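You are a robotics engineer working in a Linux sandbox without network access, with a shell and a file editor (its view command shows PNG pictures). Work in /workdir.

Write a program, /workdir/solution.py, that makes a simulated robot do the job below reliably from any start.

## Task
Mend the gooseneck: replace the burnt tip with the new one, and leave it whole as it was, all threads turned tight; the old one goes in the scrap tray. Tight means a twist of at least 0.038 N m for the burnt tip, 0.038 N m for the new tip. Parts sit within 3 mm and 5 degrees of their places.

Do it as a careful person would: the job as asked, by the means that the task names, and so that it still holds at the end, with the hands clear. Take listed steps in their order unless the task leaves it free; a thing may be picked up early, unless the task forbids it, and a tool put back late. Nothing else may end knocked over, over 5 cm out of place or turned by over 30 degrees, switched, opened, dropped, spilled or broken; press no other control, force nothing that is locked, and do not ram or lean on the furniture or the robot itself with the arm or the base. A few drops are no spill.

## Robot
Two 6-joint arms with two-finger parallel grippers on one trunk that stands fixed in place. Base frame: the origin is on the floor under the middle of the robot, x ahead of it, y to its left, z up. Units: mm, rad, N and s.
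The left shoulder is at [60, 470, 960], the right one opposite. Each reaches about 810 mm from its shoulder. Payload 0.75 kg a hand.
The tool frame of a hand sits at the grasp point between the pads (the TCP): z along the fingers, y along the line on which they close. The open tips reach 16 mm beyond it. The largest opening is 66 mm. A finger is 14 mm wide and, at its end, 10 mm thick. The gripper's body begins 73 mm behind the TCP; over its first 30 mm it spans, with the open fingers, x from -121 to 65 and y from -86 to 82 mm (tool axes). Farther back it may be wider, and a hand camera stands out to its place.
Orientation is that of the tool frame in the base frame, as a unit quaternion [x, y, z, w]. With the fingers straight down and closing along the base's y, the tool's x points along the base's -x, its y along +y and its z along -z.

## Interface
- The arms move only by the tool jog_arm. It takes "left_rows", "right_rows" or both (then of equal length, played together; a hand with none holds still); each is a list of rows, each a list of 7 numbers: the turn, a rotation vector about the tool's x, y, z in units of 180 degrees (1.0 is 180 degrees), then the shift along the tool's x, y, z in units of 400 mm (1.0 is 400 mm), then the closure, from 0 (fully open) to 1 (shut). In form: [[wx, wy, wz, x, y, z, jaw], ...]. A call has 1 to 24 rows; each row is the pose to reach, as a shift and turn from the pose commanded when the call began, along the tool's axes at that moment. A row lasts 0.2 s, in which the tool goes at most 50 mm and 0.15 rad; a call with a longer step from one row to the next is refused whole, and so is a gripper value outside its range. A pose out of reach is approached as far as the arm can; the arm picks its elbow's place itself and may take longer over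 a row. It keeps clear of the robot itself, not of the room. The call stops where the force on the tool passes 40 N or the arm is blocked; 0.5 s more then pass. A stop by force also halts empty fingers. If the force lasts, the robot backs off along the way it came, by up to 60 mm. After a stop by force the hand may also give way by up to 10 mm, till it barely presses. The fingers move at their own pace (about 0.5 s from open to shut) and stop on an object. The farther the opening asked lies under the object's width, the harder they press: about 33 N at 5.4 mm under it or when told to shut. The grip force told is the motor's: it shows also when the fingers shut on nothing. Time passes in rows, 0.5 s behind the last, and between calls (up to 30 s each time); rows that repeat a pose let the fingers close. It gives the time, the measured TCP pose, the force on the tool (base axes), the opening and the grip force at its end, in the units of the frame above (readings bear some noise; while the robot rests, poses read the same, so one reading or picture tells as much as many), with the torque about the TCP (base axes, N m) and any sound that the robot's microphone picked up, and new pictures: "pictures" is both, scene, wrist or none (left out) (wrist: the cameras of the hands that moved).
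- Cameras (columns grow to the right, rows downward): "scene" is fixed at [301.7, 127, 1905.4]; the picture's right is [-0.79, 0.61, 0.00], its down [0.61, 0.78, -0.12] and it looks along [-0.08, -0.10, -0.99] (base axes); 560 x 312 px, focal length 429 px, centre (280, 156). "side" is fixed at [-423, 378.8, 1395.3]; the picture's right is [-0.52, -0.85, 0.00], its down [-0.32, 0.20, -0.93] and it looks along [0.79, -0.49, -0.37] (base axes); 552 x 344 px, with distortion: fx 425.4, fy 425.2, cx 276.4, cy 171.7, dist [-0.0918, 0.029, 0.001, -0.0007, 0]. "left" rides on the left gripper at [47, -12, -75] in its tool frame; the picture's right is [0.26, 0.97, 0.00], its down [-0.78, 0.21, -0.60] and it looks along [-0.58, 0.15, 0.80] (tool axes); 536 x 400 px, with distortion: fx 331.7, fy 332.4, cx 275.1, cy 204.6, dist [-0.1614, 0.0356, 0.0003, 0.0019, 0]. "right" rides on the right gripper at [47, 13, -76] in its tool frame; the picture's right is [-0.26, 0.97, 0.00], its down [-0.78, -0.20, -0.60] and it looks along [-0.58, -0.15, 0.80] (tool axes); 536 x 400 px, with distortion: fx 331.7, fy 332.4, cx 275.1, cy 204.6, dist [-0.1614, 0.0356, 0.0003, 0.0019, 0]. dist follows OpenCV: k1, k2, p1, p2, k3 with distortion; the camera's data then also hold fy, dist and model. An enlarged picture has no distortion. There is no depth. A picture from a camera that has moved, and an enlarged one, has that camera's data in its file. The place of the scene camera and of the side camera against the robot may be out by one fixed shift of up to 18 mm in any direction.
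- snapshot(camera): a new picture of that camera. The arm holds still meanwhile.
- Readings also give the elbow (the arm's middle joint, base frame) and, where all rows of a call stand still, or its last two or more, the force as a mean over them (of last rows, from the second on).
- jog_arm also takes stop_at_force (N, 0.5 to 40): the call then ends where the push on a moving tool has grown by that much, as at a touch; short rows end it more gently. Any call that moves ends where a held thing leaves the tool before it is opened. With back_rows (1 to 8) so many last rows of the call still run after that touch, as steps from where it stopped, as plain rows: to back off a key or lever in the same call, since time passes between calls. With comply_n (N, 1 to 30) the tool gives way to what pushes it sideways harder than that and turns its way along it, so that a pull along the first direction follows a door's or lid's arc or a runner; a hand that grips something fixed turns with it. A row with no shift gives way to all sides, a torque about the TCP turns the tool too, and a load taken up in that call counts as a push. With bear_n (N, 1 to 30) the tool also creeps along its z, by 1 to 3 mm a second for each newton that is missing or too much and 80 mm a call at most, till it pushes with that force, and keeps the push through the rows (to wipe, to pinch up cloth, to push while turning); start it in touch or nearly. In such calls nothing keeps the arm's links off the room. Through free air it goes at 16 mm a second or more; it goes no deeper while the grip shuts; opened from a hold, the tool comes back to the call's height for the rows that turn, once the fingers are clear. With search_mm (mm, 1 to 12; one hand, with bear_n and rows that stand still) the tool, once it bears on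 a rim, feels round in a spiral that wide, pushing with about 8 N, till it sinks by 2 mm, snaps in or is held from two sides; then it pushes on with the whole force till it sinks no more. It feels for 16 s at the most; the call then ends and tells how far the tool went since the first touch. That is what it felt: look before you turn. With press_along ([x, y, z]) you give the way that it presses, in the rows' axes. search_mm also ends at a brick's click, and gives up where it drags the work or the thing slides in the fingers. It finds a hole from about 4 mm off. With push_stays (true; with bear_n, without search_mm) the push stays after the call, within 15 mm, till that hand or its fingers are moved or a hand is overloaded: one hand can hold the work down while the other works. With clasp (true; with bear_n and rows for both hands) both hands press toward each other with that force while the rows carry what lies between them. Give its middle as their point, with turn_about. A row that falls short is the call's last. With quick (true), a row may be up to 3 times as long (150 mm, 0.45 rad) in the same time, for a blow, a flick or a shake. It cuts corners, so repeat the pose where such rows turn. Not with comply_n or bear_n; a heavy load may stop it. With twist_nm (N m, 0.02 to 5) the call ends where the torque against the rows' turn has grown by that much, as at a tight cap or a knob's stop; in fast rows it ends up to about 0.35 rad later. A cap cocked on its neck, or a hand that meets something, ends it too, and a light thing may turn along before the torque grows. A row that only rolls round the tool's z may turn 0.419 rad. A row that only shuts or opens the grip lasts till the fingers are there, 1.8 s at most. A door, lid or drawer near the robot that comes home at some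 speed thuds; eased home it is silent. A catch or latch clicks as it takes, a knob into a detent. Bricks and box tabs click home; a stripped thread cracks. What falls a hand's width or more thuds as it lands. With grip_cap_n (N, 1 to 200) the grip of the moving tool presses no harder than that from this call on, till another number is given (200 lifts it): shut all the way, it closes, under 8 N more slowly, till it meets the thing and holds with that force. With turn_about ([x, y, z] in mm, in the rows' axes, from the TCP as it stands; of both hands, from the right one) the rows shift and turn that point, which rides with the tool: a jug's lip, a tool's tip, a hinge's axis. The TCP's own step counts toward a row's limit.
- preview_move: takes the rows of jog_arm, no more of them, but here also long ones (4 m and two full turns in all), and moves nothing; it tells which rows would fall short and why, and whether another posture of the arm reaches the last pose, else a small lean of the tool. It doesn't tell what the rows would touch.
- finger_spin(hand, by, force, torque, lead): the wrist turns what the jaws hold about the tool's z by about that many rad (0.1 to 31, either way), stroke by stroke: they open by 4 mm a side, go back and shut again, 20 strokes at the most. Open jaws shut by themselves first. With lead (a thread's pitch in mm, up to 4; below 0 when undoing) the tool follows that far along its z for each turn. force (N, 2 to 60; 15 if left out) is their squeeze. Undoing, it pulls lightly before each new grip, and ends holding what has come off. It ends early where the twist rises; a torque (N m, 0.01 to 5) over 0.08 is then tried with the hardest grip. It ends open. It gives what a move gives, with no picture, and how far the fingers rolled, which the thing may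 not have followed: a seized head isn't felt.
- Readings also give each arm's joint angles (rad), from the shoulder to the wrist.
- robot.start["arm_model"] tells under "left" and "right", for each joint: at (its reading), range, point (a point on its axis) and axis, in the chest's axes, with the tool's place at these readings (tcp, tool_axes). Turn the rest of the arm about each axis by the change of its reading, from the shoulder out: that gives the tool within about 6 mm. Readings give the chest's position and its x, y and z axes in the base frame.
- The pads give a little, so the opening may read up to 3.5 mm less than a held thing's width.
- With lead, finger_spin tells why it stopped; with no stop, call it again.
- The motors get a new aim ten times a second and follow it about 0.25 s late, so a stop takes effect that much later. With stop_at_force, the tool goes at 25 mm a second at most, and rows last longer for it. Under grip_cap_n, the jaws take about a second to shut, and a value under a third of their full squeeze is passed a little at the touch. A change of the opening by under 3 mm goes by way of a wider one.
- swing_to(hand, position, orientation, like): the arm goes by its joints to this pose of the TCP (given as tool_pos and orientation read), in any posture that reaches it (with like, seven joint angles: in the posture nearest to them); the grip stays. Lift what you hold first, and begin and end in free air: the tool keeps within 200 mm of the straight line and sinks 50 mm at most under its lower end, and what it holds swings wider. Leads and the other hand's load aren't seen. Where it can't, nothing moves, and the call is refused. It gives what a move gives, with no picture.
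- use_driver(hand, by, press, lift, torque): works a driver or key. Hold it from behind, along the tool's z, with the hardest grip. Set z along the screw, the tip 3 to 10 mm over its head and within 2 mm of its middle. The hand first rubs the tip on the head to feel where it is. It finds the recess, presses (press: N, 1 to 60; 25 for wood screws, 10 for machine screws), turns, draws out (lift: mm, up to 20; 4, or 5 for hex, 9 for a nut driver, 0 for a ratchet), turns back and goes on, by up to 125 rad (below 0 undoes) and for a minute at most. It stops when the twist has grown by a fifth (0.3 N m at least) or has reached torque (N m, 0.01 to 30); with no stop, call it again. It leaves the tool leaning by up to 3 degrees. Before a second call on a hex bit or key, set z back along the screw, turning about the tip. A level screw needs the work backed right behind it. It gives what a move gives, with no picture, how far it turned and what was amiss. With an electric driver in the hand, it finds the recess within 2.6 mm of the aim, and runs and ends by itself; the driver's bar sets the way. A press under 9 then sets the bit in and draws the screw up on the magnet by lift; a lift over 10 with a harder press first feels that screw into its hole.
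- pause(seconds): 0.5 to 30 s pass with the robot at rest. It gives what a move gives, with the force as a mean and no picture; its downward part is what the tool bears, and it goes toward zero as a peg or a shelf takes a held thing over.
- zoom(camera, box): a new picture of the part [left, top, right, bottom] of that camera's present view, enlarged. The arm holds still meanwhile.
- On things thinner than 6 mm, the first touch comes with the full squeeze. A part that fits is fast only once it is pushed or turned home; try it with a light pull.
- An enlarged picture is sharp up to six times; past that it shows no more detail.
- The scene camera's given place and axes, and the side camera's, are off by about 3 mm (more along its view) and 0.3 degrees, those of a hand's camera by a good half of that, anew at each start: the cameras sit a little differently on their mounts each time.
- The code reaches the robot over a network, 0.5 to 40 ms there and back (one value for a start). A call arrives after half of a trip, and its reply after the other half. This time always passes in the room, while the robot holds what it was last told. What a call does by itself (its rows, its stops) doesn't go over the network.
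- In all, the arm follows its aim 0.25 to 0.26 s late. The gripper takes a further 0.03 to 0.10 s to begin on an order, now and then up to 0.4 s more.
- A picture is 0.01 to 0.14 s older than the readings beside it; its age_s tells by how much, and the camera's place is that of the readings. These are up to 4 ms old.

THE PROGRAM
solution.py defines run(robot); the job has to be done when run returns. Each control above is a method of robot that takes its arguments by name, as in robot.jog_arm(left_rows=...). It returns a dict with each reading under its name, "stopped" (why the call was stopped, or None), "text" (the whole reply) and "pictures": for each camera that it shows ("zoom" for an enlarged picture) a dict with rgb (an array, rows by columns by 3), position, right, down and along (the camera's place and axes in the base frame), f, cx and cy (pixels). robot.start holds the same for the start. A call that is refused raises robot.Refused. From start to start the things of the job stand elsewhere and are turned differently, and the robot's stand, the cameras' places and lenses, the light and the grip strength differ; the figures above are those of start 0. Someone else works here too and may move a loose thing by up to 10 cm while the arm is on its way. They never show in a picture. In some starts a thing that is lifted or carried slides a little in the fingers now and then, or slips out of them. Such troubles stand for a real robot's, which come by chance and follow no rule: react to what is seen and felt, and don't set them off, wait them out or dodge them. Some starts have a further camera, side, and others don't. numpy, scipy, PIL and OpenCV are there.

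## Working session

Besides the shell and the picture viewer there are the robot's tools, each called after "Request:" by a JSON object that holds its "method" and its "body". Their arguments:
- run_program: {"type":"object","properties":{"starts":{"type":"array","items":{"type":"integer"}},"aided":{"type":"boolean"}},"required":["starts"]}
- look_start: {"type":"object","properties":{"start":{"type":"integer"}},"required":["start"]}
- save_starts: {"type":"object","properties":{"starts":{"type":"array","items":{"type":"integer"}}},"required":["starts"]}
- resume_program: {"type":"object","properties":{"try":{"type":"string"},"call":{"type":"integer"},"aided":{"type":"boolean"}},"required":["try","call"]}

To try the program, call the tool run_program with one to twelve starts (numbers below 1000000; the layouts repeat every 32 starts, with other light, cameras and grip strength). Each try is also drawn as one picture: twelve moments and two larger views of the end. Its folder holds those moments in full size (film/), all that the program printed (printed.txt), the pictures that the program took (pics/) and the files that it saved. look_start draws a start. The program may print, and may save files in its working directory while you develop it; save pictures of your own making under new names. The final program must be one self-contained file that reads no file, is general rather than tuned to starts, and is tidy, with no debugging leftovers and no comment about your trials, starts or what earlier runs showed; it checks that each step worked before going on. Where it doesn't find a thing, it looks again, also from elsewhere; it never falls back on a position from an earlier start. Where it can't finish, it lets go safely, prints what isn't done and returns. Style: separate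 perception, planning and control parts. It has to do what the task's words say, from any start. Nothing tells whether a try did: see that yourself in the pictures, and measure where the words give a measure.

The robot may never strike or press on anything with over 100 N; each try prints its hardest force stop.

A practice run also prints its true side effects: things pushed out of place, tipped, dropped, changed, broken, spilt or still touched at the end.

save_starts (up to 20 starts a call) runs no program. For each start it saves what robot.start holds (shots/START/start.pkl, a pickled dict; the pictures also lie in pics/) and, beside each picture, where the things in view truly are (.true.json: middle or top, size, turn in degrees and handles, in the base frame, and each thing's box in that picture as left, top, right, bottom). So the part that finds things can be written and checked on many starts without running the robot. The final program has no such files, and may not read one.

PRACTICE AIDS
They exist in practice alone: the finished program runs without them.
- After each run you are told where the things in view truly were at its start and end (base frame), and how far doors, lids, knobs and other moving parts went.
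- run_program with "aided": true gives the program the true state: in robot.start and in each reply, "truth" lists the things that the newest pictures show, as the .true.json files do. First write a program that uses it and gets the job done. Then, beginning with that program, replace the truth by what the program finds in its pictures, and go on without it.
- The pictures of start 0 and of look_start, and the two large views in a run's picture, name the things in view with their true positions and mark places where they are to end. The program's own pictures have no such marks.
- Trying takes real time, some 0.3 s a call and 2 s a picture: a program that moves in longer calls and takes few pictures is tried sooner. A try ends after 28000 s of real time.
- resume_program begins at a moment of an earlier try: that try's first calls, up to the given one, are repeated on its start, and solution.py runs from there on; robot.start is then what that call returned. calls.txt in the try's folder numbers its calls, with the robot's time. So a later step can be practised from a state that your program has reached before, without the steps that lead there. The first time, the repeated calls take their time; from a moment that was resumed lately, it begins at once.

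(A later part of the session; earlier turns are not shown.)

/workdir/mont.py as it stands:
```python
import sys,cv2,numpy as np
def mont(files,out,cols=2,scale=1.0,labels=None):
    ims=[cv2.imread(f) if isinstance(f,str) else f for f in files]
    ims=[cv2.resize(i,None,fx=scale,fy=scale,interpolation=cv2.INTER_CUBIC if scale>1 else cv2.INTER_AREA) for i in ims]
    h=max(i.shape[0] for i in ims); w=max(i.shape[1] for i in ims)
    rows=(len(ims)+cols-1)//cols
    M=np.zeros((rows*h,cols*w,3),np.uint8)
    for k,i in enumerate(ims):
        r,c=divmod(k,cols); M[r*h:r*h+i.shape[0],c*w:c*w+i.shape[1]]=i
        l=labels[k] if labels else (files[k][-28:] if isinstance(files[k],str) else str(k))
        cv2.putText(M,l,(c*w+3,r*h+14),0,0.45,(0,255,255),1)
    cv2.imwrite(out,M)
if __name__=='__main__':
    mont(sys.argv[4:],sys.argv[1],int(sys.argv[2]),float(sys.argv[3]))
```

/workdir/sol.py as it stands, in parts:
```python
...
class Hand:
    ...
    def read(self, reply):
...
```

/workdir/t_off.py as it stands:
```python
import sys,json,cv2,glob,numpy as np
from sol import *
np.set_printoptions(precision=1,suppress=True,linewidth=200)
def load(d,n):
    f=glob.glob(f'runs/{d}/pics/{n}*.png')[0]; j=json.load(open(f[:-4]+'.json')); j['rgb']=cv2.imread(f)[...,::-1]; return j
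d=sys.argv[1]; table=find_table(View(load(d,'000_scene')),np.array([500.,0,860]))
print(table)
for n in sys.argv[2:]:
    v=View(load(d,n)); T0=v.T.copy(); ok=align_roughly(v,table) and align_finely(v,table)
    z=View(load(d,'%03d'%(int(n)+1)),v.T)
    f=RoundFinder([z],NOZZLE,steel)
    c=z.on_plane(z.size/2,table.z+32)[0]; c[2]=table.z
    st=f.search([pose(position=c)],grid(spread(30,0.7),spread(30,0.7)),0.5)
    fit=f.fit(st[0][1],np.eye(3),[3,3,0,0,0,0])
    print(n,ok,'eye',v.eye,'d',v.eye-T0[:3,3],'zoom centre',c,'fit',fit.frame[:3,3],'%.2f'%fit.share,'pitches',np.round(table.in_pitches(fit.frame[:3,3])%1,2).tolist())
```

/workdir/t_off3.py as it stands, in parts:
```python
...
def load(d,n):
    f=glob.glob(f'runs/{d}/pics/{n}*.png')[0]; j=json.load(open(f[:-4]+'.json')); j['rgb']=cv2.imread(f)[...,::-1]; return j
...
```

```bash
cd /workdir; cat > t_spin2.py <<'E'
import sys,pickle,numpy as np,re
from scipy.spatial.transform import Rotation
for d in sys.argv[1:]:
    log=pickle.load(open(f'runs/{d}/log.pkl','rb')); L=open(f'runs/{d}/trace.txt').read().split('\n'); side=None; spans=[]
    for l in L:
        w=l.split()
        if len(w)>4 and w[2]=='pick': side=w[3]; part=w[4]
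        if len(w)>3 and w[2:4]==['shut','nozzle']: a=int(w[0])
        if len(w)>3 and side and part=='nozzle' and w[2]=='release': spans.append((a,int(w[0]),side)); part=None
    for a,b,side in spans:
        out=[]; yaw=None
        for k in range(a-6,min(b+14,len(log))):
            n,kw,rep=log[k]
            if side+'_orientation' in rep:
                R=Rotation.from_quat(rep[side+'_orientation']).as_matrix(); yaw=np.degrees(np.arctan2(R[1,1],R[0,1]))
            tr=[t for t in rep.get('truth') or [] if 'nozzle' in t['name']]
            if tr and n=='snapshot':
                t=[v for kk,v in tr[-1].items() if 'turn' in kk or 'yaw' in kk][0]
                out.append('%d%s: %.0f (rel %.0f)'%(k,'*' if a<=k<=b else '',t,(t-yaw+180)%360-180))
        print(d,a,b,' | '.join(out))
E
python3 t_spin2.py 055_start431 055_start445 055_start441
```

```text
055_start431 39 56 36: -90 (rel 120) | 42*: -90 (rel 121) | 47*: -120 (rel 121) | 51*: -105 (rel 134) | 62: -106 (rel -86) | 65: -106 (rel -86)Traceback (most recent call last):
  File "/workdir/t_spin2.py", line 19, in <module>
    out.append('%d%s: %.0f (rel %.0f)'%(k,'*' if a<=k<=b else '',t,(t-yaw+180)%360-180))
                                                                    ~^~~~
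TypeError: unsupported operand type(s) for -: 'float' and 'NoneType'
```

Request:
{"method": "run_program", "body": {"starts": [460,461,462,463,464,465,466,467,468,469,470,471]}}

```text
start 460: the program ran to its end; ended at 448 s after 290 calls; force stops 0; side effects: none; picture: runs/057_start460/film.png
truly, at the start (base frame, mm): new tip middle [264.0, 26.0, 868.0], turned -5.0 degrees; push-on nozzle middle [350.0, 100.0, 975.0], turned -90.0 degrees; burnt tip middle [350.0, 100.0, 986.0], turned -90.0 degrees; scrap top [441.0, 152.0, 854.0], turned -48.0 degrees; scrap tray middle [441.0, 152.0, 862.0], turned -48.0 degrees; steel test strip middle [575.0, 400.0, 853.0], turned -95.0 degrees; wire brush middle [560.0, 150.0, 870.0], turned -85.0 degrees
truly, at the end (base frame, mm): new tip middle [350.0, 100.0, 986.0], turned -177.0 degrees; push-on nozzle middle [350.0, 100.0, 975.0], turned -94.0 degrees; burnt tip middle [438.0, 157.0, 859.0], turned 37.0 degrees; scrap top [441.0, 152.0, 854.0], turned -48.0 degrees; steel test strip middle [575.0, 400.0, 853.0], turned -95.0 degrees; steel test strip middle [580.0, 560.0, 853.0], turned -87.0 degrees
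truly, parts that move: torch trigger slides from 0 (shut) to 3 (open) mm: -0 at the start, -0 to -0 on the way, -0 at the end
Mishap in putting the nozzle on: the nozzle is not seen where it was expected.
The gooseneck is mended.

start 461: the program ran to its end; ended at 425 s after 279 calls; force stops 0; side effects: none; picture: runs/057_start461/film.png
truly, at the start (base frame, mm): new tip middle [473.0, -131.0, 868.0], turned -50.0 degrees; push-on nozzle middle [350.0, -100.0, 975.0], turned -90.0 degrees; burnt tip middle [350.0, -100.0, 986.0], turned -90.0 degrees; scrap top [440.0, 1.0, 854.0], turned -90.0 degrees; scrap tray middle [440.0, 1.0, 862.0], turned -90.0 degrees; wire brush middle [560.0, -50.0, 870.0], turned -85.0 degrees; steel test strip middle [580.0, 360.0, 853.0], turned -87.0 degrees
truly, at the end (base frame, mm): new tip middle [350.0, -100.0, 986.0], turned 112.0 degrees; push-on nozzle middle [350.0, -100.0, 975.0], turned -90.0 degrees; burnt tip middle [437.0, -8.0, 859.0], turned -42.0 degrees; scrap top [440.0, 1.0, 854.0], turned -90.0 degrees; steel test strip middle [580.0, 360.0, 853.0], turned -87.0 degrees
truly, parts that move: torch trigger slides from 0 (shut) to 3 (open) mm: -0 at the start, -0 to -0 on the way, -0 at the end
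The gooseneck is mended.

start 462: the program ran to its end; ended at 431 s after 269 calls; force stops 0; side effects: none; picture: runs/057_start462/film.png
truly, at the start (base frame, mm): new tip middle [435.0, -134.0, 868.0], turned -4.0 degrees; push-on nozzle middle [350.0, -200.0, 975.0], turned -90.0 degrees; burnt tip middle [350.0, -200.0, 986.0], turned -90.0 degrees; scrap top [366.0, -18.0, 854.0], turned -112.0 degrees; wire brush middle [560.0, -150.0, 870.0], turned -85.0 degrees; scrap tray middle [366.0, -18.0, 862.0], turned -112.0 degrees
truly, at the end (base frame, mm): new tip middle [350.0, -200.0, 986.0], turned 169.0 degrees; push-on nozzle middle [350.0, -200.0, 975.0], turned -90.0 degrees; burnt tip middle [351.0, -23.0, 859.0], turned 152.0 degrees; scrap top [366.0, -18.0, 854.0], turned -112.0 degrees
truly, parts that move: torch trigger slides from 0 (shut) to 3 (open) mm: -0 at the start, -0 to -0 on the way, -0 at the end
The gooseneck is mended.

start 463: the program ran to its end; ended at 437 s after 273 calls; force stops 0; side effects: none; picture: runs/057_start463/film.png
truly, at the start (base frame, mm): new tip middle [430.0, -173.0, 868.0], turned 29.0 degrees; push-on nozzle middle [350.0, -100.0, 975.0], turned -90.0 degrees; burnt tip middle [350.0, -100.0, 986.0], turned -90.0 degrees; scrap top [423.0, 102.0, 854.0], turned -65.0 degrees; scrap tray middle [423.0, 102.0, 862.0], turned -65.0 degrees; wire brush middle [560.0, -50.0, 870.0], turned -85.0 degrees; steel test strip middle [575.0, 200.0, 853.0], turned -95.0 degrees
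truly, at the end (base frame, mm): new tip middle [350.0, -100.0, 986.0], turned -145.0 degrees; push-on nozzle middle [350.0, -101.0, 975.0], turned -89.0 degrees; burnt tip middle [425.0, 97.0, 859.0], turned 7.0 degrees; scrap top [423.0, 102.0, 854.0], turned -65.0 degrees; steel test strip middle [580.0, 360.0, 853.0], turned -87.0 degrees
truly, parts that move: torch trigger slides from 0 (shut) to 3 (open) mm: -0 at the start, -0 to -0 on the way, -0 at the end
The gooseneck is mended.

start 464: the program ran to its end; ended at 588 s after 348 calls; force stops 0; side effects: none; picture: runs/057_start464/film.png
truly, at the start (base frame, mm): new tip middle [502.0, -118.0, 868.0], turned 87.0 degrees; push-on nozzle middle [400.0, -50.0, 975.0], turned -90.0 degrees; scrap top [444.0, 160.0, 854.0], turned -66.0 degrees; scrap tray middle [444.0, 160.0, 862.0], turned -66.0 degrees
truly, at the end (base frame, mm): new tip middle [400.0, -50.0, 986.0], turned -104.0 degrees; push-on nozzle middle [400.0, -50.0, 975.0], turned -90.0 degrees; burnt tip middle [436.0, 143.0, 859.0], turned -143.0 degrees; scrap top [444.0, 160.0, 854.0], turned -66.0 degrees
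truly, parts that move: torch trigger slides from 0 (shut) to 3 (open) mm: -0 at the start, -0 to -0 on the way, -0 at the end
The gooseneck is mended.

start 465: the program ran to its end; ended at 479 s after 303 calls; force stops 0; side effects: none; picture: runs/057_start465/film.png
truly, at the start (base frame, mm): new tip middle [346.0, -203.0, 856.0], turned -175.0 degrees; push-on nozzle middle [350.0, -150.0, 975.0], turned -90.0 degrees; burnt tip middle [350.0, -150.0, 986.0], turned -90.0 degrees; scrap top [444.0, -40.0, 854.0], turned -115.0 degrees; wire brush middle [560.0, -100.0, 870.0], turned -85.0 degrees
truly, at the end (base frame, mm): new tip middle [350.0, -150.0, 986.0], turned -146.0 degrees; push-on nozzle middle [350.0, -150.0, 975.0], turned -90.0 degrees; burnt tip middle [439.0, -50.0, 859.0], turned -47.0 degrees; scrap top [444.0, -40.0, 854.0], turned -115.0 degrees; steel test strip middle [580.0, 310.0, 853.0], turned -87.0 degrees
truly, parts that move: torch trigger slides from 0 (shut) to 3 (open) mm: -0 at the start, -0 to -0 on the way, -0 at the end
The gooseneck is mended.

start 466: the program ran to its end; ended at 424 s after 274 calls; force stops 0; side effects: none; picture: runs/057_start466/film.png
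truly, at the start (base frame, mm): new tip middle [247.0, -57.0, 868.0], turned -67.0 degrees; push-on nozzle middle [350.0, -100.0, 975.0], turned -90.0 degrees; burnt tip middle [350.0, -100.0, 986.0], turned -90.0 degrees; scrap top [310.0, 136.0, 854.0], turned -110.0 degrees; scrap tray middle [310.0, 136.0, 862.0], turned -110.0 degrees; wire brush middle [560.0, -50.0, 870.0], turned -85.0 degrees; steel test strip middle [575.0, 200.0, 853.0], turned -95.0 degrees
truly, at the end (base frame, mm): new tip middle [350.0, -100.0, 986.0], turned 77.0 degrees; push-on nozzle middle [350.0, -100.0, 975.0], turned -90.0 degrees; burnt tip middle [314.0, 124.0, 859.0], turned -18.0 degrees; scrap top [310.0, 136.0, 854.0], turned -110.0 degrees; steel test strip middle [580.0, 360.0, 853.0], turned -87.0 degrees; scrap tray middle [310.0, 136.0, 862.0], turned -110.0 degrees
truly, parts that move: torch trigger slides from 0 (shut) to 3 (open) mm: -0 at the start, -0 to -0 on the way, -0 at the end
The gooseneck is mended.

start 467: the program ran to its end; ended at 431 s after 278 calls; force stops 0; side effects: none; picture: runs/057_start467/film.png
truly, at the start (base frame, mm): new tip middle [493.0, -147.0, 868.0], turned 164.0 degrees; push-on nozzle middle [400.0, -150.0, 975.0], turned -90.0 degrees; scrap top [488.0, -44.0, 854.0], turned -73.0 degrees; scrap tray middle [488.0, -44.0, 862.0], turned -73.0 degrees; wire brush middle [610.0, -100.0, 870.0], turned -85.0 degrees
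truly, at the end (base frame, mm): new tip middle [400.0, -150.0, 986.0], turned -43.0 degrees; push-on nozzle middle [400.0, -150.0, 975.0], turned -90.0 degrees; burnt tip middle [482.0, -49.0, 859.0], turned -48.0 degrees; scrap top [488.0, -44.0, 854.0], turned -73.0 degrees
truly, parts that move: torch trigger slides from 0 (shut) to 3 (open) mm: -0 at the start, -0 to -0 on the way, -0 at the end
The gooseneck is mended.

start 468: the program ran to its end; ended at 422 s after 264 calls; force stops 0; side effects: none; picture: runs/057_start468/film.png
truly, at the start (base frame, mm): new tip middle [434.0, -119.0, 868.0], turned -157.0 degrees; push-on nozzle middle [350.0, -100.0, 975.0], turned -90.0 degrees; scrap top [399.0, 98.0, 854.0], turned -75.0 degrees; wire brush middle [560.0, -50.0, 870.0], turned -85.0 degrees; steel test strip middle [580.0, 360.0, 853.0], turned -87.0 degrees; scrap tray middle [399.0, 98.0, 862.0], turned -75.0 degrees
truly, at the end (base frame, mm): new tip middle [350.0, -100.0, 986.0], turned 32.0 degrees; push-on nozzle middle [349.0, -100.0, 975.0], turned -90.0 degrees; burnt tip middle [392.0, 98.0, 859.0], turned -82.0 degrees; scrap top [399.0, 98.0, 854.0], turned -75.0 degrees; steel test strip middle [580.0, 360.0, 853.0], turned -87.0 degrees
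truly, parts that move: torch trigger slides from 0 (shut) to 3 (open) mm: -0 at the start, -0 to -0 on the way, -0 at the end
The gooseneck is mended.

start 469: the program ran to its end; ended at 479 s after 301 calls; force stops 0; side effects: none; picture: runs/057_start469/film.png
truly, at the start (base frame, mm): new tip middle [492.0, -34.0, 868.0], turned -28.0 degrees; push-on nozzle middle [400.0, -150.0, 975.0], turned -90.0 degrees; scrap top [378.0, 64.0, 854.0], turned -85.0 degrees; scrap tray middle [378.0, 64.0, 862.0], turned -85.0 degrees
truly, at the end (base frame, mm): new tip middle [400.0, -150.0, 986.0], turned 140.0 degrees; push-on nozzle middle [399.0, -150.0, 975.0], turned -90.0 degrees; burnt tip middle [368.0, 59.0, 859.0], turned -42.0 degrees; scrap top [378.0, 64.0, 854.0], turned -85.0 degrees
truly, parts that move: torch trigger slides from 0 (shut) to 3 (open) mm: -0 at the start, -0 to -0 on the way, -0 at the end
The gooseneck is mended.

start 470: the program ran to its end; ended at 571 s after 337 calls; force stops 0; side effects: none; picture: runs/057_start470/film.png
truly, at the start (base frame, mm): new tip middle [403.0, -113.0, 855.0], turned -81.0 degrees; push-on nozzle middle [350.0, -100.0, 975.0], turned -90.0 degrees; burnt tip middle [350.0, -100.0, 986.0], turned -90.0 degrees; scrap top [328.0, 138.0, 854.0], turned -57.0 degrees; scrap tray middle [328.0, 138.0, 862.0], turned -57.0 degrees; wire brush middle [560.0, -50.0, 870.0], turned -85.0 degrees; steel test strip middle [575.0, 200.0, 853.0], turned -95.0 degrees
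truly, at the end (base frame, mm): new tip middle [350.0, -100.0, 986.0], turned -138.0 degrees; push-on nozzle middle [349.0, -100.0, 975.0], turned -90.0 degrees; burnt tip middle [316.0, 137.0, 859.0], turned -61.0 degrees; scrap top [328.0, 138.0, 854.0], turned -57.0 degrees; steel test strip middle [580.0, 360.0, 853.0], turned -87.0 degrees
truly, parts that move: torch trigger slides from 0 (shut) to 3 (open) mm: -0 at the start, -0 to -0 on the way, -0 at the end
The gooseneck is mended.

start 471: the program ran to its end; ended at 471 s after 292 calls; force stops 0; side effects: none; picture: runs/057_start471/film.png
truly, at the start (base frame, mm): new tip middle [502.0, -200.0, 868.0], turned 13.0 degrees; push-on nozzle middle [400.0, -250.0, 975.0], turned -90.0 degrees; scrap top [365.0, -10.0, 854.0], turned -79.0 degrees
truly, at the end (base frame, mm): new tip middle [400.0, -250.0, 986.0], turned 166.0 degrees; push-on nozzle middle [400.0, -250.0, 975.0], turned -90.0 degrees; burnt tip middle [361.0, -18.0, 859.0], turned -35.0 degrees; scrap top [365.0, -10.0, 854.0], turned -79.0 degrees
truly, parts that move: torch trigger slides from 0 (shut) to 3 (open) mm: -0 at the start, -0 to -0 on the way, -0 at the end
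The gooseneck is mended.
```

```bash
cd /workdir; cmp solution.py old/sol056.py && cmp solution.py runs/057_start471/solution.py && echo same; for r in 056_start456 057_start460; do ls runs/$r/pics | grep png | tail -24 | tr '\n' ' '; echo; done; cat runs/05[67]*/printed.txt | sort | uniq -c
```

```text
same
233_zoom.png 245_left.png 264_left.png 280_left.png 294_left.png 310_left.png 311_zoom.png 314_left.png 315_zoom.png 320_left.png 321_zoom.png 327_left.png 328_zoom.png 331_left.png 340_left.png 341_zoom.png 346_left.png 347_zoom.png 354_left.png 355_zoom.png 366_left.png 367_zoom.png 370_left.png 371_zoom.png 
189_left.png 204_left.png 219_left.png 234_left.png 249_left.png 257_left.png 258_zoom.png 261_left.png 262_zoom.png 267_left.png 268_zoom.png 274_left.png 275_zoom.png 279_left.png 290_left.png 291_zoom.png 296_left.png 297_zoom.png 303_left.png 304_zoom.png 318_left.png 319_zoom.png 322_left.png 323_zoom.png 
      2 Mishap in putting the nozzle on: the nozzle is not seen where it was expected.
     24 The gooseneck is mended.
```

```bash
cd /workdir; python3 t_off.py 056_start456 320 327; python3 t_off.py 057_start460 267 274; A=runs/056_start456/pics; B=runs/057_start460/pics; C=runs/057_start471/pics; L=$(ls $C/*_zoom.png | tail -5 | tr '\n' ' '); python3 mont.py v/fin.png 4 0.6 $A/321_zoom.png $A/328_zoom.png $A/315_zoom.png $A/371_zoom.png $B/268_zoom.png $B/275_zoom.png $B/262_zoom.png $B/323_zoom.png
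```

```text
Table(z=np.float64(840.8649880710611), origin=array([486.7,  -7.4]), yaw=np.float64(-0.0003832618493514201))
320 True eye [ 308.6  249.7 1018.4] d [-14.4  -9.4 -11. ] zoom centre [373.3 211.9 840.9] fit [356.9 212.3 840.9] 0.94 pitches [0.4, 0.39]
327 True eye [ 304.2  242.9 1014.6] d [-14.6  -9.5 -10.7] zoom centre [366.4 207.6 840.9] fit [356.9 212.3 840.9] 0.96 pitches [0.4, 0.39]
Table(z=np.float64(869.7906265885308), origin=array([488.8,  -0. ]), yaw=np.float64(-0.011811833277922847))
267 True eye [ 273.8  301.8 1058.4] d [-4.4  5.3 21.8] zoom centre [314.  278.6 869.8] fit [311.  272.4 869.8] 0.95 pitches [0.38, 0.41]
274 True eye [ 269.   294.8 1057.8] d [-4.5  5.3 22. ] zoom centre [309.3 273.  869.8] fit [310.9 272.4 869.8] 0.95 pitches [0.38, 0.41]
```

View /workdir/v/fin.png

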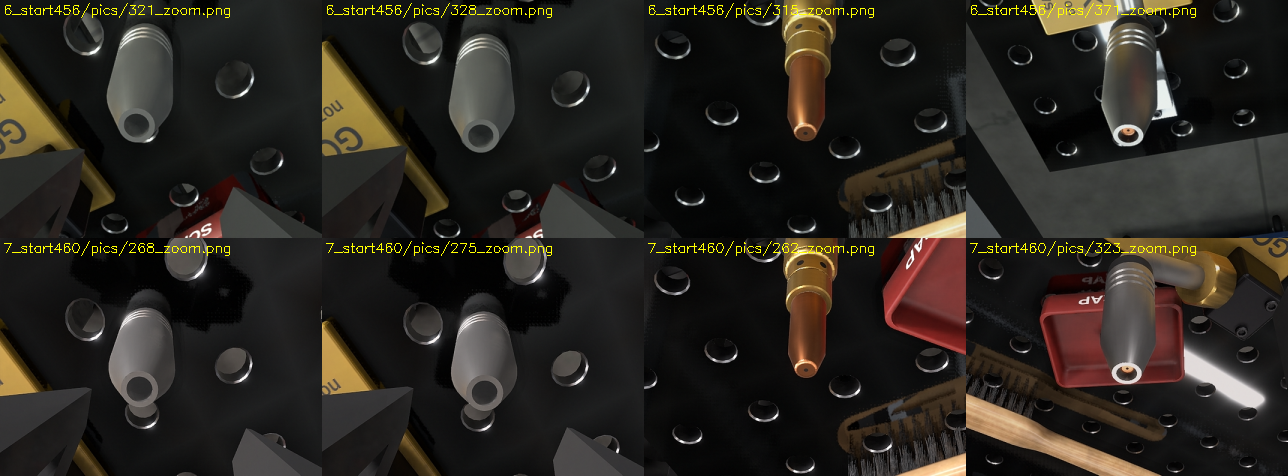

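View /workdir/runs/057_start471/film.png

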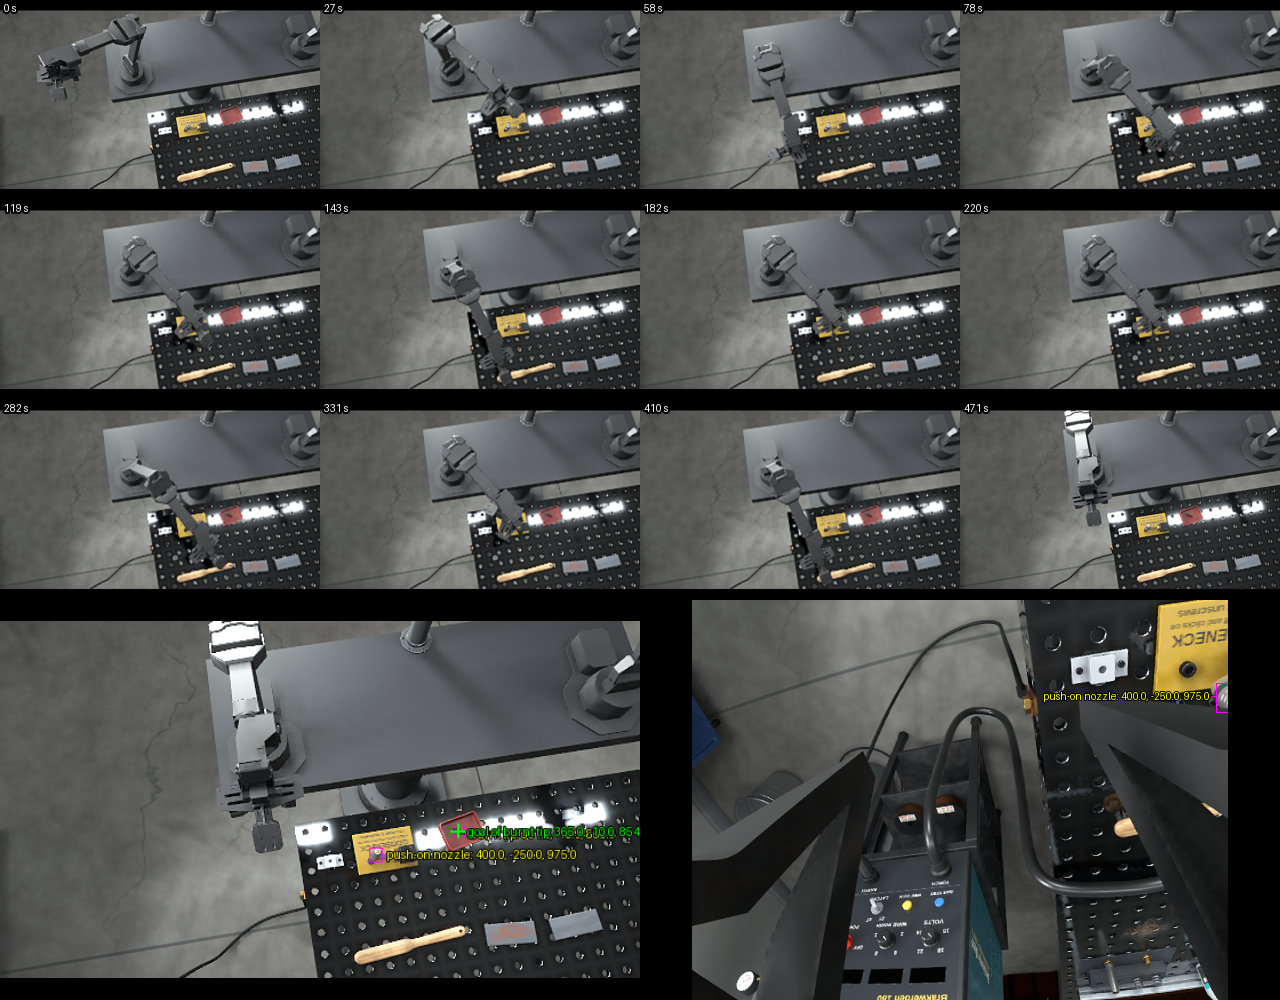

